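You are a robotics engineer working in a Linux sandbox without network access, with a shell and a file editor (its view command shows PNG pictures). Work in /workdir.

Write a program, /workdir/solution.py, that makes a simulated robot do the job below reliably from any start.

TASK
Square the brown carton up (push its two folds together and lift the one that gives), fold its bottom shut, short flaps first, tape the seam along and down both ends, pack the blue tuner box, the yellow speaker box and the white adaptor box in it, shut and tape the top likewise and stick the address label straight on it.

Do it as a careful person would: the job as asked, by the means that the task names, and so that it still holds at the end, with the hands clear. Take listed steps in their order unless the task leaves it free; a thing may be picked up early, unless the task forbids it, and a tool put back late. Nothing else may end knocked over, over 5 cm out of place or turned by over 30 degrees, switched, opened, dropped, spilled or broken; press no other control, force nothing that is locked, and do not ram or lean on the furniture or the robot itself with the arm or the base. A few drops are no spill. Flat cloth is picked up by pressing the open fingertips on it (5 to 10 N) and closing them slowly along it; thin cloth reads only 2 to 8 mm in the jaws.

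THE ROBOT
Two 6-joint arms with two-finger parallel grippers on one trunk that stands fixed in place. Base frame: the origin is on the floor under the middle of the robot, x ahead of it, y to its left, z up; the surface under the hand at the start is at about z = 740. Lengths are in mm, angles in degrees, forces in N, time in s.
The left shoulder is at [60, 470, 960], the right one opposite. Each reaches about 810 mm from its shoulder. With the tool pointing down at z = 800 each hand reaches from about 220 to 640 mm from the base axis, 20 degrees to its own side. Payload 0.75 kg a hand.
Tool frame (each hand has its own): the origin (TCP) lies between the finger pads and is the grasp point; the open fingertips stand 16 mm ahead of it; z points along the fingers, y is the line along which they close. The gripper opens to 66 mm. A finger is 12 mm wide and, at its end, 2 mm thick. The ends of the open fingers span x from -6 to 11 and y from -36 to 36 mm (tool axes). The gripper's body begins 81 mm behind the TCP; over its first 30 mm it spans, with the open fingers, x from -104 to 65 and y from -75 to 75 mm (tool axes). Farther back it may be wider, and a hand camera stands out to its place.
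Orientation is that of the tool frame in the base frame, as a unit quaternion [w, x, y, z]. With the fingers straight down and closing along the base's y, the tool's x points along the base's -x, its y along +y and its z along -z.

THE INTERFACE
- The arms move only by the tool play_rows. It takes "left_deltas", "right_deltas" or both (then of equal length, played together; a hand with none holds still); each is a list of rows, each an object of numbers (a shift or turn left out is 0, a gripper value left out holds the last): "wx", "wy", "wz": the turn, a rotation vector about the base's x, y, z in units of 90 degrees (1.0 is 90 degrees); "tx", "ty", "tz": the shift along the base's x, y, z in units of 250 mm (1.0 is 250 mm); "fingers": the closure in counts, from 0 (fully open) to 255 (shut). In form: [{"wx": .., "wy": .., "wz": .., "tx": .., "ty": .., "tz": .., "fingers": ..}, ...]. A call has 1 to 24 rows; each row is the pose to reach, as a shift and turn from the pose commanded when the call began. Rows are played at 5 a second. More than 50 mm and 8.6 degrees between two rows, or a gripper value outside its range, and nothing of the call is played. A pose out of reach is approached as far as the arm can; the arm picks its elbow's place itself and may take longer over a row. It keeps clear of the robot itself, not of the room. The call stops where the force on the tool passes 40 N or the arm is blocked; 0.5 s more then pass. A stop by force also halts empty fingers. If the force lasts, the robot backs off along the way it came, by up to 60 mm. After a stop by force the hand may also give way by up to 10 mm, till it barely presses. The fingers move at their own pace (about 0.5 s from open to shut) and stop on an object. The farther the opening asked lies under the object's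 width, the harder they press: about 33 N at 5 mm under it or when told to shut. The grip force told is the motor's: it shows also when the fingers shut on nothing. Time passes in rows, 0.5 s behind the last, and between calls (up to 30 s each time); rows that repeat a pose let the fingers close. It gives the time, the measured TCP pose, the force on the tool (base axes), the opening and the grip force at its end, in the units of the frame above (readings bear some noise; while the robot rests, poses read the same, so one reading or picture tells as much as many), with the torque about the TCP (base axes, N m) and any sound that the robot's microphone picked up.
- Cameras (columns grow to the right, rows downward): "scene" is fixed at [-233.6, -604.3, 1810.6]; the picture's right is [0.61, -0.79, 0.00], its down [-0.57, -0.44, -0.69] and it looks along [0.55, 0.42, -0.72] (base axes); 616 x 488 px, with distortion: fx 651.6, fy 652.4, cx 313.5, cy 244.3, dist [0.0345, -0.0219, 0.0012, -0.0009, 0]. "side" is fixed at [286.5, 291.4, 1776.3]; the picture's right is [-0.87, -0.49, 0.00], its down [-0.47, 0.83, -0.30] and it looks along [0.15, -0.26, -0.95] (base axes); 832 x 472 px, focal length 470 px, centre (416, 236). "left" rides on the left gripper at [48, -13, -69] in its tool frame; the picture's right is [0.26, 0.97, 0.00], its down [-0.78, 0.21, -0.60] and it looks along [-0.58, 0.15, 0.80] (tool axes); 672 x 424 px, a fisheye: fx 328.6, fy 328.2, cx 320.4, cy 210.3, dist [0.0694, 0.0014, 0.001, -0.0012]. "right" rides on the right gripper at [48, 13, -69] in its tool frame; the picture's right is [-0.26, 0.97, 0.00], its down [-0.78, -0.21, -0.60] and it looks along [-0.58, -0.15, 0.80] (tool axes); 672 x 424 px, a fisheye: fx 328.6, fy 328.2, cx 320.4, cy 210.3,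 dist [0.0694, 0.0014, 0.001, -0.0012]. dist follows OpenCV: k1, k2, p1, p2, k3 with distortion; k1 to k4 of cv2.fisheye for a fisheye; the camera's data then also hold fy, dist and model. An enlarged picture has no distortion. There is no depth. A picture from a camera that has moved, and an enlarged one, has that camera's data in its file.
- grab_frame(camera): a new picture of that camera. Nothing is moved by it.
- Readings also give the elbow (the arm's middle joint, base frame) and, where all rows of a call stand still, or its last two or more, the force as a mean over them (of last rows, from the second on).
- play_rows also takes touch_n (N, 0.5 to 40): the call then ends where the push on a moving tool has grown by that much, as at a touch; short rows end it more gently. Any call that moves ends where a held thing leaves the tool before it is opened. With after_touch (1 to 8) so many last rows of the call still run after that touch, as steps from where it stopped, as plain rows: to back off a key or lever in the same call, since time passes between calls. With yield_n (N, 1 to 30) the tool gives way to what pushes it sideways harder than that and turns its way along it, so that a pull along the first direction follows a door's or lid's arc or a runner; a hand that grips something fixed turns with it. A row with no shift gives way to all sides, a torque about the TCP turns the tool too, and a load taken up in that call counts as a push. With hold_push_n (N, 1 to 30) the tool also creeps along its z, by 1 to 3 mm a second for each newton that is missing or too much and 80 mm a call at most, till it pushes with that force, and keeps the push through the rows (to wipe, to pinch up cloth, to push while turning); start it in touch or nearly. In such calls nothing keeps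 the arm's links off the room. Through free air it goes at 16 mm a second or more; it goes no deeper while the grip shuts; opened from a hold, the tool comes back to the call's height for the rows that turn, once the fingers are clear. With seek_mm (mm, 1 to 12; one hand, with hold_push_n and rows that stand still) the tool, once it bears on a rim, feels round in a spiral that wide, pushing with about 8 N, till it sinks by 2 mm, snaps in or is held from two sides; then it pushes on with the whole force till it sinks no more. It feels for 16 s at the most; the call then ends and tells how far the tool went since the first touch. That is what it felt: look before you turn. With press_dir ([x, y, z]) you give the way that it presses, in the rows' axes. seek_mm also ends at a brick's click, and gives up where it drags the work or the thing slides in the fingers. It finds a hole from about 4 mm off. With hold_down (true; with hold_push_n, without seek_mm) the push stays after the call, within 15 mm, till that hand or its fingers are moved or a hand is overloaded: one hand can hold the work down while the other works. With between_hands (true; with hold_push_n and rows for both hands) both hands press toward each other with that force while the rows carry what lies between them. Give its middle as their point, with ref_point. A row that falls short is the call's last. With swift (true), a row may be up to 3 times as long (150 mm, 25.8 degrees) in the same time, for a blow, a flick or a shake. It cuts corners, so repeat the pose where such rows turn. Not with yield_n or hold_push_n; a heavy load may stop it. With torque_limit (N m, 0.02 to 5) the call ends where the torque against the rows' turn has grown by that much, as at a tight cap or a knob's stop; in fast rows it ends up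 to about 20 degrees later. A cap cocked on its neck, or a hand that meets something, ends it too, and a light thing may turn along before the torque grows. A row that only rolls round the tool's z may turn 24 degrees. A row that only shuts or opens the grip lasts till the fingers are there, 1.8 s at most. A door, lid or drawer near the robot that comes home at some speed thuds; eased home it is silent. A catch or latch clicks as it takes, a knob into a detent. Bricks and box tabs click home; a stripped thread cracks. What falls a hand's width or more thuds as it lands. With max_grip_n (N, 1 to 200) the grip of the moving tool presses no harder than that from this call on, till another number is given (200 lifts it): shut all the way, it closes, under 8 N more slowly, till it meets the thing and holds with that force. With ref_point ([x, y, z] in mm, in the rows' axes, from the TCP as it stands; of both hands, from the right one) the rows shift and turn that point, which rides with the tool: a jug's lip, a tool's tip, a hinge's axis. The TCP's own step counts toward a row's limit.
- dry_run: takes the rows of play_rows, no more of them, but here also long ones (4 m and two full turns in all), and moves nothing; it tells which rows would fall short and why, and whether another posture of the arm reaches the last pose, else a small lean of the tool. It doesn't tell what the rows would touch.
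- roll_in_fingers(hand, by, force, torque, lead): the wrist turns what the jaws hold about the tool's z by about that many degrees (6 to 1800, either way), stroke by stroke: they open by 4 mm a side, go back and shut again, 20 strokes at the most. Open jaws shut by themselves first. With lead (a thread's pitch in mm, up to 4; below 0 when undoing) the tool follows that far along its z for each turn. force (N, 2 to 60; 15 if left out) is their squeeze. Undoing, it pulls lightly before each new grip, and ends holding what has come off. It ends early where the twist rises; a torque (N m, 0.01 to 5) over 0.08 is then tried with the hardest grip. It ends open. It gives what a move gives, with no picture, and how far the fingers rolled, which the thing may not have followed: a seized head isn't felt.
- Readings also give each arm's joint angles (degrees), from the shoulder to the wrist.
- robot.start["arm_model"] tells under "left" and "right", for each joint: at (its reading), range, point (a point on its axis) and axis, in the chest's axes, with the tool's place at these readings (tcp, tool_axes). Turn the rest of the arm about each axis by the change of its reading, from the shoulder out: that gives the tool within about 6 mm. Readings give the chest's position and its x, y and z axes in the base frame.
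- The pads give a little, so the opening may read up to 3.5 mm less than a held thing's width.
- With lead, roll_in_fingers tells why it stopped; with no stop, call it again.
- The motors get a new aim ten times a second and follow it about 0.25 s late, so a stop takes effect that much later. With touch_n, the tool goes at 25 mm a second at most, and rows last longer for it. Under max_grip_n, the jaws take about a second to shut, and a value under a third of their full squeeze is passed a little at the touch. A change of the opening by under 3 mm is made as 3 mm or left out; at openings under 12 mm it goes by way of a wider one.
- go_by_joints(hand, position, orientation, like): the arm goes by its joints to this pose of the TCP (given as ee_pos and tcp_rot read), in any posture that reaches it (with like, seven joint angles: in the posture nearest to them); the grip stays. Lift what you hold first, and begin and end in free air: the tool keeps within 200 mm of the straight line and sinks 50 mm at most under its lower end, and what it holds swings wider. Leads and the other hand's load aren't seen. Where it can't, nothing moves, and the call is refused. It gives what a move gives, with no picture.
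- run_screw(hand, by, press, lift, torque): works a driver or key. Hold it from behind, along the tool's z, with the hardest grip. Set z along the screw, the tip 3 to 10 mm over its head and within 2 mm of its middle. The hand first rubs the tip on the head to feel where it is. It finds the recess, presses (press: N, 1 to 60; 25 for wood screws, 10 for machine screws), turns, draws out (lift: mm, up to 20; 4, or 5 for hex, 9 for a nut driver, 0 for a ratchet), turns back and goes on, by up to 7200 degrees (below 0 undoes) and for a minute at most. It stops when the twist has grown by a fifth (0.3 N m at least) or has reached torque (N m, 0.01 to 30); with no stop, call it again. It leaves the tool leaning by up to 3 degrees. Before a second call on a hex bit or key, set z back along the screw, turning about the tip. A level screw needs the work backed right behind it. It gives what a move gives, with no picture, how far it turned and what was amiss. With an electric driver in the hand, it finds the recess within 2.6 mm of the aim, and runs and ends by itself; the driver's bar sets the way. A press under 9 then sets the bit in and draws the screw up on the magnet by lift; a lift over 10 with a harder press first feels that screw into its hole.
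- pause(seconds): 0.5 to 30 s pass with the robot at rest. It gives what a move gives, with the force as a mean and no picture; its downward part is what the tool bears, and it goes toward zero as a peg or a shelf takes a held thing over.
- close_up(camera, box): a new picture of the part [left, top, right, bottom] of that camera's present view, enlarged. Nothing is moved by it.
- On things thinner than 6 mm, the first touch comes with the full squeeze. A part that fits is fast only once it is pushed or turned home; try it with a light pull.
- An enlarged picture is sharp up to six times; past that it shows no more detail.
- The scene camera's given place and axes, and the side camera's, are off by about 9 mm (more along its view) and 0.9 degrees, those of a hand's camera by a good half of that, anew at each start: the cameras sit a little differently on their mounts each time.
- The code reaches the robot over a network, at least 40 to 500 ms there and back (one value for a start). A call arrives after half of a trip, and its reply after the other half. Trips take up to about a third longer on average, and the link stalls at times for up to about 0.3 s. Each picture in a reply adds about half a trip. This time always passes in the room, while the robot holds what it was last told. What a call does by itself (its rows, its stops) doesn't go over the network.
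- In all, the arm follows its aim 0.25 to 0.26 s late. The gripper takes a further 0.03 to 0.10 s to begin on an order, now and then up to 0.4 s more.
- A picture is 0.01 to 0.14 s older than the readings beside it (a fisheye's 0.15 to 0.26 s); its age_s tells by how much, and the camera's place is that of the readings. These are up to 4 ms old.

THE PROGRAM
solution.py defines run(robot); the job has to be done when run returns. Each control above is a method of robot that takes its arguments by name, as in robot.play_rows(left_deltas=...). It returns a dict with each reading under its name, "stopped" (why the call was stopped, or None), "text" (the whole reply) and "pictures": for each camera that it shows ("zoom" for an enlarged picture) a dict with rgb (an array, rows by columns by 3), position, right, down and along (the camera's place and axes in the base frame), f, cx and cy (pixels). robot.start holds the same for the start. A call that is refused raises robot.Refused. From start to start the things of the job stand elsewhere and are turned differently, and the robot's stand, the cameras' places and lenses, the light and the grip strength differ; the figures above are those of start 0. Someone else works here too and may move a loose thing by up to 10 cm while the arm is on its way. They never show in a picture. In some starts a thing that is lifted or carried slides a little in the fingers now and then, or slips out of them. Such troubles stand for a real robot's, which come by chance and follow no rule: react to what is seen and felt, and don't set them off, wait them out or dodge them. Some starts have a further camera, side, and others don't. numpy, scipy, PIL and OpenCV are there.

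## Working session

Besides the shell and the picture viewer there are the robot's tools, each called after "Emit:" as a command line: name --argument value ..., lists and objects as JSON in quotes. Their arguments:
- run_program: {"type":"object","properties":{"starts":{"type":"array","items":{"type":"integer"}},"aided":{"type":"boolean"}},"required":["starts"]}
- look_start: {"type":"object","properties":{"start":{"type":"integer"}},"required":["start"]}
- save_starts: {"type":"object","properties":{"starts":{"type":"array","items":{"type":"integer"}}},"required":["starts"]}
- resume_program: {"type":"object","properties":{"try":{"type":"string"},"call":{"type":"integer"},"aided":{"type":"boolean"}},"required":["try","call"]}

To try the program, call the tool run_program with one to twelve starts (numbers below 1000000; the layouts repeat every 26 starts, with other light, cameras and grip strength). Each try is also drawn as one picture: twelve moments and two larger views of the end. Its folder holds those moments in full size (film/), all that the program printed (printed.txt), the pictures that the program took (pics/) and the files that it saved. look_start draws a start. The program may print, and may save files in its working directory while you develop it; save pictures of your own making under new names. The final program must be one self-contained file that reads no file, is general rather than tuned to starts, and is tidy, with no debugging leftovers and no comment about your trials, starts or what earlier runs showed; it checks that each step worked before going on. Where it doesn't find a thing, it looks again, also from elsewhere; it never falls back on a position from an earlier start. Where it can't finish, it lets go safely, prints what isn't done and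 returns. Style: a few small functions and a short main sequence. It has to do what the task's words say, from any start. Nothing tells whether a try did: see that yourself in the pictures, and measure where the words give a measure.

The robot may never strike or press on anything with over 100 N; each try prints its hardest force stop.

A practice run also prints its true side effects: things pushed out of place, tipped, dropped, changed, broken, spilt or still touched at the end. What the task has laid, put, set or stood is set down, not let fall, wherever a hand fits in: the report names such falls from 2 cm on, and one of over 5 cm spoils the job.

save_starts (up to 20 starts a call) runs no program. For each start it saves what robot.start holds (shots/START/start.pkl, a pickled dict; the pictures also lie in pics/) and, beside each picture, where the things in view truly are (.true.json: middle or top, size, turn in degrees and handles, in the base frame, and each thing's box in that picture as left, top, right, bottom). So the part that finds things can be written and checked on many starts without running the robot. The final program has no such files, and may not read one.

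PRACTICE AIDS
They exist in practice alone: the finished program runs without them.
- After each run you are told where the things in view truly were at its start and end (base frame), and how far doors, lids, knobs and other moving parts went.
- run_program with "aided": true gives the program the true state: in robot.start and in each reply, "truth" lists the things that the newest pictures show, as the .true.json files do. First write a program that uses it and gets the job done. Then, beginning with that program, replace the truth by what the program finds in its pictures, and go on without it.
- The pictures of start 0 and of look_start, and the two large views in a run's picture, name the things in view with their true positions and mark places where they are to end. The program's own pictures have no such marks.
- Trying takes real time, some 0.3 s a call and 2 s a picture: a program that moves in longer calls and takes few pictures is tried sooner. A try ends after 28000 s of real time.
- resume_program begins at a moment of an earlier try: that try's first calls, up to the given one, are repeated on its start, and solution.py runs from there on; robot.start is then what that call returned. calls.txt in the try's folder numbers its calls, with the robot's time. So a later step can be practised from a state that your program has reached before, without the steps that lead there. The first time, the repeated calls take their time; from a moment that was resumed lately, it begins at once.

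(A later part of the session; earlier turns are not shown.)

```bash
cd /workdir/dev; cat see.py steps.py dbg.py f1.py f2.py rec.py e35.py
```

```text
from arm import *
from scipy.optimize import least_squares

TABLE = 740.0
CUBE = np.array([[x, y, z] for x in (-1, 1) for y in (-1, 1) for z in (-1, 1)], float)
EDGES = [(i, i | b) for i in range(8) for b in (1, 2, 4) if not i & b]
FLAP = 86.5

def block(centre, size, R=np.eye(3)):
    return (CUBE * np.asarray(size) / 2) @ R.T + centre

def carton(wall=90.0, bottom=(0, 0, 0, 0), top=(0, 0, 0, 0)):
    """Corners of the twelve panels. x runs from bottom to top, y along the seam, z from front to back wall.
    Flap angles are given front, left, back, right."""
    lean = 170 * np.array([0, -np.cos(np.radians(wall)), np.sin(np.radians(wall))])
    ring = [np.array([0, -120., -85]), np.array([0, 120., -85])]
    ring += [ring[1] + lean, ring[0] + lean]
    out = []
    for i in range(4):
        a, b = ring[i], ring[(i + 1) % 4]
        along = unit(b - a); inward = np.cross(X, along)
        mid, width, half = (a + b) / 2 - 2 * inward, np.linalg.norm(b - a), (50.7, 46.7)[i % 2]
        out.append(block(mid, [2 * half, width, 4], np.column_stack([X, along, inward])))
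        for end, angle in ((-1, bottom[i]), (1, top[i])):
            d = end * X * np.cos(np.radians(angle)) + inward * np.sin(np.radians(angle))
            out.append(block(mid + end * half * X + d * FLAP / 2, [FLAP, width - 6, 4], np.column_stack([d, along, np.cross(d, along)])))
    return np.array(out)

def cam_pose(pic):
    u, _, v = np.linalg.svd(np.column_stack([pic['right'], pic['down'], pic['along']]))
    return pose(pic['position'], u @ v)

def placed(pic, T):
    return dict(pic, position=T[:3, 3], right=T[:3, 0], down=T[:3, 1], along=T[:3, 2])

def nudge(x):
    return pose(x[:3], Rot.from_rotvec(np.radians(x[3:6])).as_matrix())

def chroma(rgb):
    l = np.log(rgb.astype(np.float32) + 8)
    return np.stack([l[..., 0] - l[..., 1], l[..., 1] - l[..., 2]], -1)

def paint(pic, solids, scale=1):
    """Mask of these blocks in the picture."""
    mask = np.zeros(np.multiply(pic['rgb'].shape[:2], scale), np.uint8)
    s = np.linspace(0, 1, 7)[:-1, None]
    for c in solids:
        for face in ((0, 1, 3, 2), (4, 5, 7, 6), (0, 1, 5, 4), (2, 3, 7, 6), (0, 2, 6, 4), (1, 3, 7, 5)):
            P = np.vstack([c[a] + (c[b] - c[a]) * s for a, b in zip(face, face[1:] + face[:1])])
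            cv2.fillPoly(mask, [np.round(np.clip((project(pic, P) + 0.5) * scale - 0.5, -3e4, 3e4) * 8).astype(np.int32)], 1, shift=3)
    return mask

def outline(pic, solids, step=8):
    """Points on the blocks' common outline: weights over their corners, pixels and outward normals."""
    corners = solids.reshape(-1, 3); rows = []
    for k in range(len(solids)):
        for i, j in EDGES:
            i, j = 8 * k + i, 8 * k + j; n = int(np.linalg.norm(corners[i] - corners[j]) / step)
            rows += [(i, j, (m + 0.5) / n) for m in range(n)]
    i, j, s = map(np.array, zip(*rows))
    W = np.zeros((len(s), len(corners))); W[np.arange(len(s)), i] = 1 - s; W[np.arange(len(s)), j] = s
    P = W @ corners; p = project(pic, P)
    t = project(pic, P + 0.01 * (corners[j] - corners[i])) - p
    n = np.c_[-t[:, 1], t[:, 0]] / (np.linalg.norm(t, axis=1)[:, None] + 1e-9)
    mask = paint(pic, solids, 3).astype(np.float32)
    inside = lambda d: sample(mask, (p + d * n + 0.5) * 3 - 0.5)
    n *= np.where(inside(2) > inside(-2), -1, 1)[:, None]
    keep = (inside(0.7) < 0.3) & (inside(3) < 0.1) & (inside(-1.5) > 0.9)
    return W[keep], p[keep], n[keep]

def fingers(T, gap=66.0, margin=0.0):
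    """The two fingers as blocks."""
    out = []
    for s in (1, -1):
        y = gap / 2
        c = [[x, s * b, z] for xs, z, ys in (((-30, 27), -50, (y + 4, y + 25)), ((-6, 8), 17, (y, y + 3))) for x in xs for b in ys]
        c = np.array(c, float); c += margin * np.sign(c - np.repeat([c[:4].mean(0), c[4:].mean(0)], 4, 0)) + margin * np.outer([0] * 4 + [1] * 4, Z)
        out.append(put(T, c))
    return np.array(out)


def hand_blocks(T, gap=66.0, margin=0.0):
    parts = [((0, 0, -85), (44, 152, 30)), ((0, 0, -120), (50, 44, 40)), ((-82, 0, -118), (56, 44, 54)), ((-40, 0, -125), (40, 30, 24)),
             ((44, 0, -76), (42, 46, 20)), ((0, 0, -185), (62, 76, 90))]
    return np.concatenate([fingers(T, gap, margin), [put(T, block(c, np.add(s, 2 * margin))) for c, s in parts]])

def arm_blocks(h, q, gap=66.0, margin=0.0):
    shoulder, elbow, wrist, F, T = links(h, q)
    upper = rz(-SIDE[h] * q[0]) @ ry(q[1])
    return np.concatenate([hand_blocks(T, gap, margin), [block((elbow + wrist) / 2, np.add([340, 80, 80], 2 * margin), F),
                           block(shoulder + upper @ [25, 0, 150], np.add([100, 90, 360], 2 * margin), upper)]])

def likeness(view, colour, spread=(0.12, 0.2)):
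    return np.exp(-(((view['chroma'] - colour) / spread) ** 2).sum(-1)).astype(np.float32)

def main_colour(view, mask, colour, spread=(0.12, 0.2)):
    """The commonest colour near the expected one within the mask."""
    c = view['chroma'][(mask > 0) & (view['clear'] > 0)]
    for k in (1.3, 0.8, 0.5):
        near = c[(np.abs(c - colour) < k * np.array(spread)).all(1)]
        if len(near) < 30: break
        colour = np.median(near, 0)
    return colour

def edge_hits(view, solids, like, reach, step=8):
    """Where the blocks' outline really lies: corner weights, pixels and normals of the edges found within reach."""
    W, p, n = outline(view, solids, step)
    s = np.arange(-reach - 3, reach + 3.01, 0.5); uv = p[:, None] + n[:, None] * s[:, None]
    a, clear, rgb = sample(like, uv), sample(view['clear'], uv), sample(view['smooth'], uv)
    r = np.linalg.norm(rgb[:, 8:-4] - rgb[:, 4:-8], axis=-1) * np.clip(a[:, :-12] - a[:, 12:], 0, 1) * clear[:, :-12] * clear[:, 12:]
    k = r.argmax(1); good = (r.max(1) > 6) & (k > 0) & (k < r.shape[1] - 1)
    i, k = np.nonzero(good)[0], k[good]
    fine = (r[i, k - 1] - r[i, k + 1]) / (2 * (r[i, k - 1] - 2 * r[i, k] + r[i, k + 1]) - 1e-9)
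    return W[i], p[i] + n[i] * (s[6:-6][k] + 0.5 * fine)[:, None], n[i], int((sample(view['clear'], p) > 0.99).sum())

def misses(view, solids, hits):
    W, target, normal, _ = hits
    return ((project(view, W @ solids.reshape(-1, 3)) - target) * normal).sum(1)

def fit(views, likes, model, sigma, reaches, step=8, start=None):
    """Adjusts x, from zero and within about sigma, till the outlines of model(x) = [(view, blocks), ...] lie on the edges seen.
    Gives x and, for each view, the share of the outline that was found."""
    x = np.zeros(len(sigma)) if start is None else start
    for reach in reaches:
        hits = [edge_hits(v, s, like, reach, step) for (v, s), like in zip(model(x), likes)]
        scale = max(0.7, reach / 5)
        def cost(x):
            r = np.concatenate([misses(v, s, h) for (v, s), h in zip(model(x), hits)]) / scale
            return np.r_[np.sign(r) * np.sqrt(np.log1p(r * r)) * 0.5, x / sigma]
        x = least_squares(cost, x, x_scale=sigma, max_nfev=12).x
    return x, [(np.abs(misses(v, s, h)) < 1.5).sum() / max(h[3], 20) for (v, s), h in zip(model(x), hits)]

def search(view, like, frame, size, span, turns, cell=3.0):
    """The best place for a rectangle of this colour on the frame's x-y plane, and the share of it that matches."""
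    half = np.hypot(*size) / 2 + span; us = np.arange(-half, half, cell)
    U, V = np.meshgrid(us, us, indexing='ij'); best = (-np.inf, None)
    for a in turns:
        F = frame @ pose([0, 0, 0], rz(a))
        uv = project(view, put(F, np.stack([U, V, 0 * U], -1).reshape(-1, 3)))
        score = ((sample(like, uv) - 0.4) * sample(view['clear'], uv)).reshape(U.shape)
        r = cv2.boxFilter(score, -1, (round(size[1] / cell) | 1, round(size[0] / cell) | 1), borderType=cv2.BORDER_CONSTANT)
        r[np.hypot(U, V) > span] = -1
        i, j = np.unravel_index(r.argmax(), r.shape)
        if r[i, j] > best[0]: best = (r[i, j], F @ pose([us[i], us[j], 0]))
    return best[1], best[0] / 0.6
from bot import *

BROWN = np.array([0.22, 0.38])
PARK = np.array([0, -20, 105, 0, 80, 0.])
SURVEY = np.array([[19, -32, 123, 27, 80, -6], [94, -26, 145, -70, 57, -26], [74, -7, 128, -27, 32, 87],
                   [45, 7, 95, 16, 66, 8], [1, 42, 77, 73, 98, 67], [-1, 3, 143, 85, 66, -20]], float)
BIAS = np.r_[1.5, 1.5, 1.5, 3, 3, 3, 4, 4, 4, 0.4, 0.4, 0.4, 0.7, 0.7, 0.7, 0.7]
FLAT_TOP = pose([0, -85, -77])

def level(p, yaw=0.0):
    return pose(p, rz(yaw))

def yaw_of(T):
    return np.degrees(np.arctan2(T[1, 0], T[0, 0]))

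def solve_bias(b, views):
    """Both arms' joint offsets and camera mounts, and the flat carton's place, from several views of it."""
    flat = carton(2.0); likes, cams = [], []
    area = level([430, -20, TABLE + 12])
    for v in views:
        colour = main_colour(v, paint(v, [put(area, block([0, 0, 0], [240, 380, 1]))]), BROWN)
        likes.append(likeness(v, colour))
    spots = [search(v, like, area, (272, 410), 200, np.arange(-24, 25, 3), 5.0)[0] for v, like in zip(views, likes)]
    area = level(np.median([s[:3, 3] for s in spots], 0), np.median([yaw_of(s) for s in spots]))
    C = area @ np.linalg.inv(FLAT_TOP); hits = []
    for v, like in zip(views, likes):
        T = area @ np.linalg.inv(search(v, like, area, (272, 410), 70, np.arange(-8, 9, 2))[0]) @ cam_pose(v)
        x, _ = fit([v], [like], lambda x: [(placed(v, T @ nudge(x)), put(C, flat))], np.array([30, 30, 30, 4, 4, 4.]), (18, 12, 7, 4))
        hits.append(edge_hits(placed(v, T @ nudge(x)), put(C, flat), like, 3))
    def model(x):
        bias = {'left': x[:16], 'right': x[16:32]}; solids = put(C @ level([x[32], x[33], 0], x[34]), flat)
        return [(placed(v, fk(v['hand'], v['read'] + b.error(v['hand'], v['read'], bias[v['hand']])) @ b.mount[v['hand']] @ nudge(bias[v['hand']][6:12])), solids) for v in views]
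    sigma = np.r_[BIAS, BIAS, 30, 30, 5]
    x = least_squares(lambda x: np.concatenate([misses(v, s, h) / 3 for (v, s), h in zip(model(x), hits)] + [x / sigma]), np.zeros(35), x_scale=sigma, loss='soft_l1', max_nfev=12).x
    x, found = fit(views, likes, model, sigma, (6, 3), start=x)
    return {'left': x[:16], 'right': x[16:32]}, C @ level([x[32], x[33], 0], x[34]), found

def calibrate(b):
    views = []
    for q in SURVEY:
        b.move(left=q, right=q, free=0.7)
        b.move(left=q, right=q)
        views += [b.look(h) for h in SIDE]
    bias, C, found = solve_bias(b, views)
    b.say('found', np.round(found, 2), 'C', C[:3, 3], yaw_of(C), '\n', bias)
    for h in SIDE:
        b.bias[h] = bias[h]; b.q[h] = b.q[h] + b.error(h, b.q[h])
    return C, views

def truth_line(b):
    t = b.truth; s = []
    c = t.get('brown carton')
    if c: s.append('C %s yaw %s tilt %s' % (c['centre'], c['yaw'], c['tilt']))
    for n, v in t.items():
        if 'now' in v: s.append("%s=%.1f" % (''.join(w[0] for w in n.split()[2:]), v['now']))
    b.say("   TRUTH", ' '.join(s))

def peek(b, cam='scene', p=None, mm=260):
    pic = b.robot.start['pictures'].get(cam)
    if p is None: b.shot(cam)
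    else: b.shot(cam, around(pic, p, mm))
    truth_line(b)

def tool(tip, z, y=None, x=None, ahead=17):
    R = aim(z, y, x)
    return pose(np.asarray(tip, float) - ahead * R[:, 2], R)

import pickle, os, traceback
def keep(b, name, **extra):
    """State for resume_program."""
    b.say('KEEP', name, 'call', b.calls)
    pickle.dump(({k: getattr(b, k) for k in ('q', 'drag', 'cmd', 'bias', 'mount', 'calls', 'truth')}, extra, {k: v for k, v in b.last.items() if k != 'pictures'}), open(name + '.pkl', 'wb'))

def restore(b, path):
    state, extra, b.last = pickle.load(open(path, 'rb'))
    for k, v in state.items(): setattr(b, k, v)
    return extra

def slim(v):
    return {k: x for k, x in v.items() if k not in ('smooth', 'chroma', 'clear')}

SCENE = {}
def cams(run='009_start7'):
    import json
    for c in ('scene', 'side'):
        d = json.load(open(f'/workdir/runs/{run}/pics/000_{c}.json'))
        d = {k: (np.array(v) if isinstance(v, list) else v) for k, v in d.items()}
        d['rgb'] = cv2.imread(f'/workdir/runs/{run}/pics/000_{c}.png'); SCENE[c] = d

def peek(b, cam='scene', p=None, mm=260):
    if p is None: b.shot(cam)
    else: b.shot(cam, around(SCENE.get(cam) or b.robot.start['pictures'][cam], p, mm))
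    truth_line(b)
cosd = lambda a: np.cos(np.radians(a))
sind = lambda a: np.sin(np.radians(a))
def gunline(b, h='right'):
    g = b.truth.get('red tape gun'); T = b.at(h)
    if g: b.say('   GUN', g['centre'], 'yaw', g['yaw'], 'tilt', g['tilt'], g['size'], 'in tool: centre', put(np.linalg.inv(T), g['centre']), 'handle', put(np.linalg.inv(T), g['handles'][0]))
    b.say('   OTHER', [t for n, t in b.truth.items() if 'tape' in n and 'gun' not in n])
def gun_at(K, p, beta, go=-X):
    back = go * cosd(beta) + Z * sind(beta); z = np.cross(Z, go); x = -back
    return pose(p, np.column_stack([x, np.cross(z, x), z])) @ np.linalg.inv(K)
def droop(d, c):
    return pose(c, np.column_stack([[-cosd(d), 0, sind(d)], Y, [-sind(d), 0, -cosd(d)]])) @ pose([142.5, -51.5, 1])
NAMES = ('front', 'left', 'back', 'right')
def true_carton(b, guess=None):
    """C, wall, bottom, top from the truth; angles not in view keep their last values."""
    t = b.truth; s = b.__dict__.setdefault('ts', dict(wall=2.0, bottom=[0] * 4, top=[0] * 4))
    for n in ('left', 'right', 'back'):
        w = t.get('brown carton %s wall' % n)
        if w: s['wall'] = w['now'] if n != 'back' else 180 - w['now']
    seen = ''
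    for e in ('bottom', 'top'):
        for i, n in enumerate(NAMES):
            f = t.get('brown carton %s %s flap' % (n, e))
            if f: s[e][i] = f['now']
            seen += ' %s%.0f' % ('' if i else e[0] + ':', f['now']) if f else ' %s-' % ('' if i else e[0] + ':')
    M = carton(s['wall'], s['bottom'], s['top']).mean(1); A, B = [], []
    for i, n in enumerate(NAMES):
        for k, name in enumerate(('brown carton %s wall' % n if i else 'brown carton', 'brown carton %s bottom flap' % n, 'brown carton %s top flap' % n)):
            if name in t: A.append(M[3 * i + k]); B.append(t[name]['centre'])
    if len(A) < 4: b.say('   TRUE too few', seen); return None, s
    A, B = np.array(A), np.array(B); R = Rot.align_vectors(B - B.mean(0), A - A.mean(0))[0].as_matrix()
    C = pose(B.mean(0) - R @ A.mean(0), R)
    b.say('   TRUE mid', put(C, M[::3].mean(0)).round(), 'x', (100 * R[:, 0]).round(), 'y', (100 * R[:, 1]).round(), 'wall %.1f' % s['wall'], seen, 'res %.1f' % np.abs(put(C, A) - B).max())
    return C, s

def watch(b, p=(420, 0, 860), mm=260, cam='scene'):
    b.shot(cam, around(SCENE.get(cam) or b.robot.start['pictures'][cam], p, mm))
    return true_carton(b)

def panel(i, wall=90.0, end=-1, angle=0.0):
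    """Frame of a flap in the carton's frame: origin mid-hinge, x out along the flap, z toward its inner face."""
    lean = 170 * np.array([0, -np.cos(np.radians(wall)), np.sin(np.radians(wall))])
    ring = [np.array([0, -120., -85]), np.array([0, 120., -85])]; ring += [ring[1] + lean, ring[0] + lean]
    a, c = ring[i], ring[(i + 1) % 4]; inward = np.cross(X, unit(c - a))
    d = end * X * cosd(angle) + inward * sind(angle); n = inward * cosd(angle) - end * X * sind(angle)
    return pose((a + c) / 2 - 2 * inward + end * (50.7, 46.7)[i % 2] * X, np.column_stack([d, np.cross(n, d), n]))
def show_ik(h, poses, q=None):
    q = np.array([0, 0, 0, 0, 60, 0.]) if q is None else q
    for T in poses:
        n = ik(h, T, q); print('  ik', T[:3, 3].round(), (100 * T[:3, 2]).round(), n if n is None else n.round())
        q = q if n is None else n
def stood(p, yaw=0.0):
    """Carton frame, bottom up, y along +Y."""
    return pose([p[0], p[1], TABLE + 137.2], rz(yaw) @ np.column_stack([-Z, Y, X]))
def poke(C, i, a, r, tilt, off=2.0, end=-1, yaw=0):
    F = C @ panel(i, 90, end, a); inward = rz(yaw) @ C[:3, :3] @ panel(i, 90, end, 0)[:3, 2]
    return tool(put(F, [r, 0, -off]), -Z * cosd(tilt) + inward * sind(tilt), x=inward)
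def up(T, d): return pose([0, 0, d]) @ T
def back(T, d): return T @ pose([0, 0, -d])
def goto(b, h, poses, **k):
    q = posture(h, poses, b.q[h])
    if q is None: show_ik(h, poses); raise ValueError('no posture')
    return b.move(**{h: q}, free=1, **k)
def gun_grip(d, gx=-50):
    """Roller frame in the tool, flipped grip."""
    K = droop(d, [0, 0, 0]); pivot = put(K @ np.linalg.inv(pose([142.5, -51.5, 1])), [gx, -17, -4])
    return pose([0, 0, 0], rz(180)) @ pose([0, 0, 5] - pivot) @ K
def gunline(b, h='right'):
    g = b.truth.get('red tape gun'); I = np.linalg.inv(b.at(h))
    if g:
        c, k = put(I, g['centre']), put(I, g['handles'][0]); d = c - k
        b.say('   GUN', g['centre'], 'yaw', g['yaw'], 'tilt', g['tilt'], 'in tool', c, k, 'droop %.1f twist %.1f' % (np.degrees(np.arctan2(d[2], d[0])), np.degrees(np.arctan2(-d[1], np.hypot(d[0], d[2]))) - 10.3))
    o = [t for n, t in b.truth.items() if 'tape' in n and 'gun' not in n]
    if o: b.say('   OTHER', o)
def gun_true(b, h='right'):
    """Roller frame in the tool from the truth (flipped grip)."""
    g = b.truth['red tape gun']; I = np.linalg.inv(b.at(h))
    c, k = put(I, g['centre']), put(I, g['handles'][0]); d = c - k
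    return pose(c, rz(180) @ droop(np.degrees(np.arctan2(d[2], d[0])), [0, 0, 0])[:3, :3]) @ pose([142.5, -51.5, 1])
def names(b):
    b.say('   NAMES', [n for n in b.truth if 'brown carton' not in n])
def gun_true(b, h='right', twist=True):
    """Roller frame in the tool from the truth (flipped grip)."""
    g = b.truth['red tape gun']; I = np.linalg.inv(b.at(h))
    c, k = put(I, g['centre']), put(I, g['handles'][0]); d = unit(c - k)
    Rm = lambda x: rz(180 + x[1]) @ droop(x[0], [0, 0, 0])[:3, :3]
    x = least_squares(lambda x: Rm(x) @ unit([93.5, 17, 0]) - d, [0, 0]).x
    b.dt = x
    return pose(c, Rm(x)) @ pose([142.5, -51.5, 1])
def roller(b, C, top=52.7):
    if 'red tape gun' not in b.truth: return
    T = b.at('right') @ gun_true(b); p = put(np.linalg.inv(C), T[:3, 3]); hd = -C[:3, :3].T @ T[:3, 0]; s = np.sign(C[2, 0])
    b.say('   ROLLER y %.0f up %.0f side %.0f beta %.0f droop %.1f twist %.1f' % (p[1], s * p[0] - top, p[2], np.degrees(np.arctan2(s * hd[0], hd[1])), *b.dt), [t for n, t in b.truth.items() if 'tape' in n and 'gun' not in n] or '')
def cam_at(b, h, eye, at, down=-Z):
    """Tool pose that puts the hand's camera at eye looking at a point."""
    z = unit(np.asarray(at, float) - eye); return pose(eye, aim(z, y=down)) @ np.linalg.inv(b.mount[h])
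FAKE_OK = 'fake' not in os.getcwd()
def quarter(b, C, xp, zc, lean, s, to):
    go = C[:3, 1]; P0 = put(C, [xp, 0, zc]); body = put(C, carton(90, [90] * 4)).reshape(-1, 3) - P0
    def held(a, lift, t):
        R = turn(go, -a); z = TABLE - (body @ R.T)[:, 2].min() + lift
        return pose([*(P0[:2] + t * (np.array(to) - P0[:2])), z], R) @ pose(-P0)
    L = lambda M, d=0: M @ C @ tool([xp, 124 + d + 6 * abs(sind(lean)), zc], [sind(lean), -cosd(lean), 0], y=[0, 0, s])
    R = lambda M, d=0: tool(put(M @ C, [xp, -124 - d - 1, zc]), go * cosd(12) - Z * sind(12), x=-Z)
    Ms = [held(0, 14, 0)] + [held(0, 14, 1)] + [held(a, 14, 1) for a in (22, 45, 60, 75, 90)]; I, E = np.eye(4), held(90, 1, 1)
    b.move(left=posture('left', [up(L(I, 20), 70), L(I, 20)] + [L(M) for M in Ms], b.q['left']), right=posture('right', [up(R(I, 20), 70), R(I, 20)] + [R(M) for M in Ms], b.q['right']), lf=0, rf=255, free=1)
    b.move(left=L(I, 16), right=R(I, 16), mm=15, free=1)
    b.move(left=L(I), right=R(I), mm=4, lp=-14 * go, rp=14 * go)
    b.move(left=[L(M) for M in Ms[:4]], right=[R(M) for M in Ms[:4]], mm=6, deg=4); watch(b)
    b.move(left=[L(M) for M in Ms[4:]], right=[R(M) for M in Ms[4:]], mm=6, deg=4); watch(b)
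    b.move(left=L(E), right=R(E), mm=4)
    b.move(left=L(E, 15), right=R(E, 15), mm=5, lp=0 * Y, rp=0 * Y)
    b.move(left=up(L(E, 18), 70), right=up(R(E, 18), 70), mm=20, free=1)
    c, _ = watch(b)
    return c if FAKE_OK and c is not None else held(90, 0, 1) @ C

def upright(p, yaw): return pose([p[0], p[1], TABLE + 52.7], rz(yaw) @ np.column_stack([-Z, Y, X]))
OVER = pose([0, 0, 0], ry(180))
def boxes(b, W):
    for n in ('blue tuner box', 'yellow speaker box', 'white adaptor box'):
        t = b.truth.get(n)
        if t and t['centre'][1] < 230: p = put(np.linalg.inv(W), t['centre']); b.say('   BOX', n[:5], 'up %.0f y %.0f z %.0f' % (44.7 - p[0], p[1], p[2]), 'yaw', t['yaw'], 'tilt', t['tilt'])
def work(b, W, cam='scene'):
    c, s = watch(b, W[:3, 3] + 50 * Z, 230, cam); W = c @ OVER if FAKE_OK and c is not None else W
    boxes(b, W); return W

def take_gun(b, N):
    H = lambda z: pose(put(N, [-50, -17, z]), N[:3, :3] @ rz(-9) @ aim(-Z, -Y))
    goto(b, 'right', [H(200), H(0)], rf=60)
    b.move(right=H(80), free=1); b.move(right=H(-4), mm=20, free=1); b.move(right=H(-4), free=1)
    b.move(right=[H(-4)] * 4, rf=255); b.load['right'] = 0.37
    b.move(right=H(30), mm=8); b.move(right=H(100), mm=12); b.move(right=H(300), mm=16)
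    A = lambda e: np.array([10, -30, 120, 0, -e, 0.])
    b.move(right=A(-75), deg=5, free=1)
    b.move(right=A(55), deg=4); b.move(right=A(20), deg=4)
    b.shot('scene', around(SCENE['scene'], put(b.at('right'), [40, 0, 0]), 200)); gunline(b)
    return gun_true(b) if FAKE_OK and 'red tape gun' in b.truth else gun_grip(-8)

def tape(b, W, K):
    go, side = W[:3, 1], W[:3, 2]; top = put(W, [-52.7, 0, 0])
    def G(y, z, be, tw=0):
        T = gun_at(K, top + go * y + Z * z, be, go); return pose(T[:3, 3], turn(side, tw) @ T[:3, :3])
    def look():
        c, s = watch(b, top, 230); roller(b, W, -52.7) if 0 else None
        if 'red tape gun' in b.truth:
            p = put(np.linalg.inv(W), (b.at('right') @ gun_true(b))[:3, 3]); b.say('   ROLLER y %.0f up %.0f side %.0f droop %.1f twist %.1f' % (p[1], -p[0] - 52.7, p[2], *b.dt))
    goto(b, 'right', [G(-175, 80, 90), G(-155, -45, 94), G(0, 12, 90), G(134, 2, 40), G(132, -46, 40, -14)], deg=4); look()
    if FAKE_OK and 'red tape gun' in b.truth: K = gun_true(b)
    b.tip['right'] = K[:3, 3]
    b.move(right=[G(-165, -30, 94), G(-150, -45, 94)], mm=10, deg=4, free=1)
    b.move(right=[G(-138, -45, 94, 3)], rp=4 * go, mm=6); b.move(right=[G(-138, -45, 94, 15)], rp=5.5 * go, deg=4); look()
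    b.move(right=G(-138, -2, 94, 20), rp=6 * go + 2 * Z, mm=6); look()
    b.move(right=G(-138, -2, 92, 2), rp=1.5 * go + 2 * Z, deg=4)
    b.move(right=[G(-135, 12, 90), G(-126, 22, 90)], rp=2 * go + 2 * Z, mm=4); look()
    b.move(right=[G(-119, 18, 90), G(-114, 12.5, 90)], rp=2 * go - 3 * Z, mm=4); b.move(right=[G(-95, 12.5, 90)], rp=2 * go - 9 * Z, mm=5)
    b.move(right=G(-10, 12.5, 90), mm=10); look()
    hold = lambda z, y=70: tool(top + go * y + Z * z, -Z * cosd(43) - go * sind(43), x=go)
    lean = unit(side + 0.45 * go)
    pin = lambda z: tool(top + side * 64 + go * 20 + Z * z, -Z * cosd(55) - lean * sind(55), x=lean)
    b.move(left=[hold(15), hold(40, 110)], mm=12, lp=0 * Z); b.move(left=pin(40), lf=255, free=1); b.move(left=pin(0), mm=8, lp=-14 * Z)
    b.move(right=[G(90, 12.5, 90), G(115, 12.5, 86)], mm=8); look()
    b.move(right=[G(126, 14, 82), G(138, 10, 76)], rp=2 * go, mm=4)
    b.move(right=[G(138, 6, 55), G(134, 2, 40)], rp=0 * Z, mm=6, deg=4)
    b.move(right=[G(132, 4, 38, -11)], rp=-5.5 * go, deg=2); look(); b.move(right=G(132, -32, 38, -17), rp=-6 * go, mm=6); look()
    b.move(right=[G(132, -34, 48, -14), G(134, -36, 58, -12)], mm=6, deg=2); look()
    b.move(right=G(138, -38, 52), rp=0 * Z, deg=3)
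    b.move(right=G(160, -38, 50), mm=8); b.move(left=pin(30), mm=10, lp=0 * Z); b.move(left=PARK, lf=0, free=1)
    T = b.want('right'); w = put(T, [0, 0, -199.8]); U = lambda a: pose(w, turn(np.cross(side, Z), a)) @ pose(-w) @ T
    b.move(right=up(T, 85), mm=12); w = w + 85 * Z; T = up(T, 85)
    b.move(right=[U(30)], deg=4); b.tip['right'] = 17 * Z
    A = lambda e: np.array([10, -30, 120, 0, -e, 0.])
    b.move(right=A(20), mm=25); b.move(right=A(-75), deg=5)

def lay_gun(b, N):
    R = N[:3, :3]; tip = put(N, [153, -17, -29])
    H = lambda a, z=0: pose(tip + R @ ry(a) @ [-203, 0, 25] + Z * z, R @ rz(-6) @ aim(-Z, -Y))
    goto(b, 'right', [H(48, 120), H(48), H(0)], mm=25)
    b.move(right=H(48, 30), mm=15, free=1)
    b.move(right=[H(48), H(40), H(30), H(20), H(10), H(0)], mm=8)
    b.move(right=[H(0)] * 3, rf=60); b.load['right'] = 0; b.move(right=H(0, 200), mm=20)
import pickle
class Recorder:
    """Dev only: keeps every call and reply (pictures are in pics/)."""
    def __init__(self, robot):
        self.r, self.start, self.Refused, self.log, self.pics = robot, robot.start, robot.Refused, [], 0
        self.log.append(('start', {}, self.slim(robot.start)))
    def slim(self, r):
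        return dict(r, pictures={c: {k: v for k, v in p.items() if k != 'rgb'} for c, p in r.get('pictures', {}).items()})
    def __getattr__(self, name):
        def call(**kw):
            try: r = getattr(self.r, name)(**kw)
            except self.Refused as e:
                self.log.append((name, kw, {'refused': str(e)})); raise
            self.log.append((name, kw, self.slim(r))); self.pics += len(r.get('pictures', {}))
            return r
        return call
    def save(self): pickle.dump(self.log, open('calls.pkl', 'wb'))
def run(robot):
    robot = Recorder(robot); b = Bot(robot); things = dict(b.truth); views = []
    try:
        for q in SURVEY:
            b.move(left=q, right=q, free=0.7); b.move(left=q, right=q)
            for h in SIDE: views.append(b.look(h)); things.update(b.truth); views[-1]['truth'] = b.truth
        for eye, at in (((300, 360, 1180), (500, 360, 760)), ((330, 330, 1050), (480, 330, 760)), ((270, 230, 1240), (410, 0, 840))):
            b.move(**{h: posture(h, [tool(np.multiply(eye, [1, s, 1]), np.multiply(np.subtract(at, eye), [1, s, 1]) + [60, 0, 0], x=-X, ahead=-69)], PARK) for h, s in SIDE.items()})
            for h in SIDE: views.append(b.look(h)); things.update(b.truth); views[-1]['truth'] = b.truth
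        pickle.dump(([{k: x for k, x in v.items() if k not in ('smooth', 'chroma', 'rgb', 'clear')} for v in views], things, b.mount), open('survey.pkl', 'wb'))
        rng = np.random.default_rng(int(b.last['time'] * 1000) % 1000); n = 0
        while n < 22:
            Ts = {h: tool(np.array([rng.uniform(300, 560), s * rng.uniform(130, 450), rng.uniform(900, 1000)]), rz(s * rng.uniform(-90, 20)) @ ry(-rng.uniform(0, 55)) @ -Z, x=rz(rng.uniform(-70, 70)) @ -X) for h, s in SIDE.items()}
            qs = {h: posture(h, [T, pose([0, 0, -30]) @ T], PARK) for h, T in Ts.items()}
            if any(q is None or q[4] < 15 or hand_blocks(fk(h, q))[..., 2].min() < 895 or (SIDE[h] * hand_blocks(fk(h, q))[..., 1]).min() < 30 for h, q in qs.items()): continue
            if any(hand_blocks(fk(h, b.q[h] + t * (q - b.q[h])))[..., 2].min() < 880 for h, q in qs.items() for t in (.25, .5, .75)): continue
            n += 1; b.move(**qs); d = rng.normal(0, 9, 3).clip(-20, 20)
            try: b.move(**{h: pose(d) @ T for h, T in Ts.items()}, mm=8)
            except ValueError: pass
    finally:
        robot.save()
```

```bash
cd /workdir/dev; for f in e7 e8 e34 e11 e13 e14 e16; do echo "### $f"; cat $f.py; done
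```

```text
### e7
def run(robot):
    b = Bot(robot); C = restore(b, '/workdir/runs/009_start7/cal.pkl')['C']; cams()
    G = C @ pose([0, 0, -89]); R = C[:3, :3]
    P = lambda *p: put(G, p); V = lambda *v: R @ np.array(v, float)
    L = lambda y, z, a=25: tool(P(18, y, z), V(0, -sind(a), -cosd(a)), x=V(0, 1, -1))
    Rr = lambda y, z, a=0: tool(P(0, y, z), V(0, sind(a), -cosd(a)), x=V(0, 1, 0))
    S = lambda y, z: tool(P(0, y, z), -Z, y=V(0, 1, 0))
    b.move(left=S(130, 70), lf=255, free=1)
    b.move(left=S(130, 15), mm=15, free=1)
    b.move(left=S(130, 2), mm=5)
    b.move(left=S(75, 2), mm=8)
    b.move(left=S(85, 60))
    b.move(left=L(85, 60, 30))
    peek(b, 'side', P(0, -80, 50), 300)
    G = G @ pose([0, -50, 0])
    b.move(left=L(134, 25, 30), right=Rr(-308, 70), rf=255, free=1)
    b.move(left=L(136, 10, 30), right=Rr(-308, 15), mm=15, free=1)
    b.move(left=L(134, -2, 30), right=Rr(-308, 2), mm=5)
    b.move(left=L(128, -2, 30), right=Rr(-300, 2), mm=5)
    v = b.look('right'); v = b.look('left')
    for k, up, a in ((10, 0, 0), (18, 3, 0), (22, 10, 0), (24, 20, 0), (24, 40, 5), (24, 70, 15)):
        if not b.move(left=L(128 - k, -2, 30), right=Rr(-300 + k, 2 + up, a), mm=4): break
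        peek(b, 'side', P(0, -80, 50), 300)
    keep(b, 'half')
### e8
def run(robot):
    b = Bot(robot); restore(b, '/workdir/runs/013_start7/half.pkl'); cams()
    G = level([407, 18, 740], -4); R = G[:3, :3]
    P = lambda *p: put(G, p); V = lambda *v: R @ np.array(v, float)
    L = lambda y, z, a=25: tool(P(0, y, z), V(0, -sind(a), -cosd(a)), x=V(0, 1, -1))
    def Rr(t, r=158, off=10, a=None):
        a = a or 25 + 0.45 * t
        return tool(P(0, -120 - r * cosd(t) - off * sind(t), 4 + r * sind(t) - off * cosd(t)), V(0, sind(a), -cosd(a)), x=V(0, 1, 1))
    def see(): peek(b, 'scene', P(0, -60, 60), 300)
    b.move(left=L(120, -2, 30), right=Rr(33, 168, 6, 25), mm=8); see()
    b.move(left=L(126, -2, 30), right=[Rr(40, 165), Rr(50)], mm=10); see()
    b.move(right=[Rr(40), Rr(30), Rr(20)], mm=10); see()
    b.move(right=[Rr(t) for t in (30, 40, 50, 60, 70, 80, 90)], mm=15); see()
    b.move(right=[Rr(t) for t in (80, 70, 60, 50)], mm=15); see()
    b.move(left=L(126, -2, 35), right=[Rr(t) for t in (60, 70, 80, 90, 100)], mm=15); see()
    b.move(right=[Rr(t) for t in (90, 80, 70, 60)], mm=15); see()
    keep(b, 'half')
### e34
def run(robot):
    b = Bot(robot); C = restore(b, '/workdir/runs/009_start7/cal.pkl')['C']; cams()
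    def tipc(p, t, s, flat):
        z = V(0, -s * sind(t), -cosd(t)); inward = V(0, -s * cosd(t), sind(t))
        R = aim(z, y=V(0, 1, 0)) if flat else aim(z, x=-inward)
        return pose(p - (2 if flat else 5) * inward - 17 * z, R)
    first = True
    for name, tl, fl, tr, fr, e in (('', 0, 1, 0, 1, 0), ('y25-v', 26, 1, 0, 1, 6), ('x30-v', 30, 0, 0, 1, 6), ('y25-y25', 26, 1, 26, 1, 10), ('x30-y25', 30, 0, 26, 1, 10)):
        G = C @ pose([0, 0, -89]); R = C[:3, :3]
        P = lambda *p: put(G, p); V = lambda *v: R @ np.array(v, float)
        L = lambda d, z: tipc(P(0, 118 + d, z + (4 if fl else 12) * sind(tl)), tl, 1, fl)
        Rr = lambda d, z: tipc(P(0, -288 - d, z + e), tr, -1, fr)
        if first:
            b.move(left=L(14, 60), lf=255, free=1); b.move(left=L(14, 15), mm=15, free=1); b.move(left=L(12, 0), mm=5); b.move(left=L(-42, 0), mm=6); b.move(left=L(-32, 60))
            C = C @ pose([0, -42, 0]); first = False; continue
        b.move(left=posture('left', [L(12, 60), L(0, 0)], b.q['left']), right=posture('right', [Rr(12, 60), Rr(0, 0)], b.q['right']), lf=255, rf=255, free=1)
        b.move(left=L(12, 15), right=Rr(12, 15), mm=15, free=1); b.move(left=L(10, 0), right=Rr(10, 0), mm=5, lp=-6 * Z)
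        go = V(0, 1, 0); tips = lambda: np.linalg.norm(put(b.at('left'), [0, 0, 17]) - put(b.at('right'), [0, 0, 17]))
        b.move(left=L(0, 0), right=Rr(0, 0), mm=3, lp=-10 * go - 6 * Z, rp=10 * go); d0 = tips()
        b.say('   TEST tips', put(b.at('left'), [0, 0, 17]), put(b.at('right'), [0, 0, 17]), d0)
        b.move(left=L(0, 0), right=Rr(-1, 28), mm=4); watch(b, P(0, -80, 30), 280)
        for f in (14, 18, 22, 26, 30, 34):
            ok = b.move(left=[L(0, 0)] * 3, right=[Rr(-1, 28)] * 3, lp=-f * go - 6 * Z, rp=f * go); b.say('   TEST', name, f, 'closer %.1f' % (d0 - tips()))
            if not ok or d0 - tips() > 7 and FAKE_OK: break
        watch(b, P(0, -80, 30), 280)
        b.move(left=[L(0, 0)] * 3, right=[Rr(-1, 28)] * 3, lp=-8 * go, rp=8 * go)
        b.move(left=L(0, 0), right=Rr(0, 2), mm=4); b.move(left=L(10, 0), right=Rr(10, 2), mm=4, lp=0 * go, rp=0 * go)
        b.move(left=L(14, 60), right=Rr(14, 60), mm=15)
        c, s = watch(b, P(0, -80, 30), 280); C = c if FAKE_OK and c is not None else C
### e11
def run(robot):
    b = Bot(robot); restore(b, '/workdir/runs/014_start7/half.pkl'); cams()
    C, s = true_carton(b); R = C[:3, :3]; V = lambda *v: R @ np.array(v, float)
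    F = C @ panel(2, s['wall'])
    P = lambda d, up=0: tool(put(F, [86.5 - d, 0, 0]) + V(0, 76, up - 12), -Z, y=X)
    b.move(left=pose([380, 330, 1000], aim(-Z, Y)), right=pose([330, -280, 1020], b.want('right')[:3, :3]), rf=255, free=1)
    b.move(right=posture('right', [P(-25, 80), P(-25), P(85)], b.q['right']), free=1)
    b.move(right=P(-25), free=1); b.move(right=P(80), mm=12); b.move(right=[P(65), P(55, 80)], mm=20)
    C, s = watch(b)
    if C[0, 3] < 440: C = pose([85, 0, 0]) @ C
    R = C[:3, :3]; F = C @ panel(2, s['wall']); P = 27; W = 20
    z = V(cosd(W) * cosd(P), sind(W) * cosd(P), -sind(P))
    n = V(sind(P), 0, cosd(P))
    T = lambda d: tool(put(F, [86.5 - 28, 0, 0]) + V(0, 70, 18) - d * z, z, y=-n)
    def held(a, lift, dx):
        pivot = put(C, [137, 0, -89]); M = pose(pivot + [dx, 0, lift]) @ pose([0, 0, 0], turn(R[:, 1], a)) @ pose(-pivot)
        return M @ T(0)
    b.move(right=posture('right', [pose([0, 0, 60]) @ T(50), T(50), T(0), held(0, 40, 0), held(45, 50, -150), held(70, 30, -220)], b.q['right']), rf=0, free=1)
    b.move(right=T(50), free=1)
    b.move(right=T(0), mm=15); watch(b)
    b.move(right=[T(0)] * 3, rf=255); watch(b)
    b.move(right=held(0, 60, 0), mm=12); watch(b)
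    b.move(right=[held(20, 60, -50), held(45, 60, -150)], mm=20); watch(b)
    b.move(right=[held(65, 60, -220)], mm=20); watch(b)
    keep(b, 'hang')
### e13
def stood(p, yaw=0.0):
    """Carton frame, bottom up, y along +Y."""
    return pose([p[0], p[1], TABLE + 137.2], rz(yaw) @ np.column_stack([-Z, Y, X]))
def run(robot):
    b = Bot(robot); restore(b, '/workdir/runs/023_start7/hang.pkl'); cams()
    C, s = true_carton(b); K = np.linalg.inv(C) @ b.want('right')
    G = stood([420, 40])
    b.move(right=pose([0, 0, 20]) @ G @ K, mm=15); b.move(right=G @ K, mm=6); C, s = watch(b)
    b.move(right=[G @ K] * 3, rf=100)
    T = b.want('right'); b.move(right=pose(T[:3, 3] - 50 * T[:3, 2], T[:3, :3]), mm=15); C, s = watch(b)
    keep(b, "stand"); C = C if gap(C, G)[0] < 30 else G
    def grip(C, wall, i, up=0):
        side = 1 if i == 0 else -1
        F = C @ panel(i, wall); y = C[:3, 1]
        return tool(put(F, [86.5 - 25, 0, 0]) + side * 80 * y + up * Z, -Z * cosd(35) - side * y * sind(35), x=-side * y)
    w0 = s['wall']
    def both(w, up=0):
        M = C @ pose([0, 85 * (cosd(w) - cosd(w0)), -85 * (sind(w) - sind(w0))]) 
        return dict(left=grip(M, w, 0, up), right=grip(M, w, 2, up))
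    a = both(w0, 60)
    b.move(**{h: posture(h, [a[h]] + [both(w)[h] for w in (w0, 90, 150)], b.q[h]) for h in SIDE}, lf=100, rf=100, free=1)
    b.move(**a, free=1)
    b.move(**both(w0), mm=15); watch(b)
    b.move(**{h: [T] * 3 for h, T in both(w0).items()}, lf=255, rf=255); watch(b)
    for ws in ((45, 60, 75, 90), (105, 120), (135, 145)):
        b.move(**{h: [both(w, 5)[h] for w in ws] for h in SIDE}, mm=10); watch(b)
    keep(b, 'over', C=C, w0=w0)
    b.move(**{h: [both(w, 5)[h] for w in (135, 120, 105, 90)] for h in SIDE}, mm=10); b.move(**both(90), mm=5); watch(b)
    keep(b, 'square', C=C, w0=w0)
    b.move(**{h: [T] * 3 for h, T in both(90).items()}, lf=0, rf=0); watch(b)
    b.move(**both(90, 70), mm=15); watch(b)
    keep(b, 'free')
### e14
def poke(C, i, a, r, tilt, off=2.0, end=-1):
    F = C @ panel(i, 90, end, a); inward = C[:3, :3] @ panel(i, 90, end, 0)[:3, 2]
    return tool(put(F, [r, 0, -off]), -Z * cosd(tilt) + inward * sind(tilt), x=inward)
def run(robot):
    b = Bot(robot); restore(b, '/workdir/runs/024_start7/free.pkl'); cams()
    C, s = true_carton(b)
    def both(*ps, **k): return dict(left=[poke(C, 1, *p, **k) for p in ps], right=[poke(C, 3, *p, **k) for p in ps])
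    b.move(**both((0, 130, 35), off=30), lf=255, rf=255, free=1)
    b.move(**both((0, 65, 35), off=25), free=1)
    b.move(**both((0, 65, 35), (20, 65, 35), (45, 65, 35)), mm=10); watch(b)
    b.move(**both((70, 62, 30), (100, 60, 25)), mm=10); watch(b)
    b.move(**both((70, 62, 30), (45, 65, 35), (10, 65, 35)), mm=10); watch(b)
    b.move(**both((45, 65, 35), (70, 62, 30), (100, 60, 25), (125, 60, 18)), mm=10); watch(b)
    b.move(**both((100, 60, 25), (70, 62, 30), (45, 65, 35), (25, 65, 35)), mm=10); watch(b)
    b.move(**both((45, 65, 35), (70, 62, 30), (100, 60, 25), (125, 60, 18), (145, 62, 10)), mm=10); watch(b)
    b.move(**both((125, 60, 18), (100, 60, 25), (70, 62, 30), (45, 65, 35), (25, 120, 35)), mm=10); watch(b)
    robot.pause(seconds=20); b.calls += 1; watch(b)
    keep(b, 'short', C=C)
### e16
def run(robot):
    b = Bot(robot); restore(b, '/workdir/runs/025_start7/short.pkl'); cams()
    C, s = true_carton(b); G = stood([410, 0], 48)
    def nip(i, d): return tool(put(C @ panel(i), [-d, 0, 0]) + 6 * C[:3, 2], -Z * cosd(12) + C[:3, 2] * sind(12), x=-C[:3, 2])
    b.move(left=up(b.want('left'), 30), right=up(b.want('right'), 30), lf=0, rf=0, free=1)
    b.move(left=nip(1, -100), right=nip(3, -100), free=1)
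    b.move(left=nip(1, -40), right=nip(3, -40), free=1)
    b.move(left=nip(1, 30), right=nip(3, 30), mm=10); watch(b)
    for f in (150, 200, 216):
        b.move(left=[nip(1, 30)] * 2, right=[nip(3, 30)] * 2, lf=f, rf=f); watch(b)
    b.move(left=[nip(1, 30)] * 3, right=[nip(3, 30)] * 3, lf=0, rf=0)
    b.move(left=nip(1, -100), right=nip(3, -100), mm=15); C, s = watch(b)
    keep(b, 'nipped')
    grip = lambda C: tool(put(C @ panel(0), [86.5 - 25, 0, 0]), -Z * cosd(25) + C[:3, 1] * sind(25), x=C[:3, 1])
    b.move(left=pose([380, 300, 1080], b.want('left')[:3, :3]), right=up(b.want('right'), 40), rf=100, free=1)
    goto(b, 'right', [up(grip(C), 60), grip(C), grip(G)])
    b.move(right=grip(C), mm=15); b.move(right=[grip(C)] * 3, rf=255)
    b.move(right=[up(grip(C), 12)] + [up(grip(blend(C, G, t)), 12) for t in (.33, .66, 1)], mm=12, deg=4); b.move(right=grip(G), mm=5)
    b.move(right=[grip(G)] * 3, rf=100); b.move(right=up(grip(G), 70), mm=15)
    C, s = watch(b); C = C if gap(C, G)[0] < 25 and gap(C, G)[1] < 15 else G
    def both(*ps, **k): return dict(left=[poke(C, 2, *p, yaw=50, **k) for p in ps], right=[poke(C, 0, *p, yaw=40, **k) for p in ps])
    for h in SIDE: goto(b, h, both((0, 130, 40), (0, 65, 40), (90, 60, 40), off=30)[h], lf=255, rf=255)
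    b.move(**both((0, 65, 40), off=25), free=1)
    b.move(**both((0, 65, 40), (20, 65, 40)), mm=8); watch(b)
    b.move(**both((45, 65, 40)), mm=8); watch(b)
    b.move(**both((70, 62, 40), (90, 60, 40)), mm=8); watch(b)
    b.move(**both((100, 60, 40)), mm=8); watch(b)
    b.move(**both((70, 62, 40), (45, 65, 40), (25, 120, 40)), mm=10); C2, s = watch(b); C = C2 if gap(C2, C)[0] < 25 and gap(C2, C)[1] < 15 else C
    keep(b, 'long', C=C)
    N = level([421, -473, 777], -5); R = N[:3, :3]
    H = lambda z: pose(put(N, [-50, -17, z]), R @ rz(-9) @ aim(-Z, -Y))
    go = C[:3, 1]
    hold = lambda z: tool(put(C, [-52.7 - z, 85, 0]), -Z * cosd(43) - go * sind(43), x=go)
    b.move(left=up(b.want('left'), 30), right=pose([380, -330, 1050], b.want('right')[:3, :3]), lf=0, rf=60, free=1)
    goto(b, 'left', [hold(100), hold(0)])
    b.move(left=hold(0), mm=8); watch(b)
    keep(b, 'held', C=C)
```

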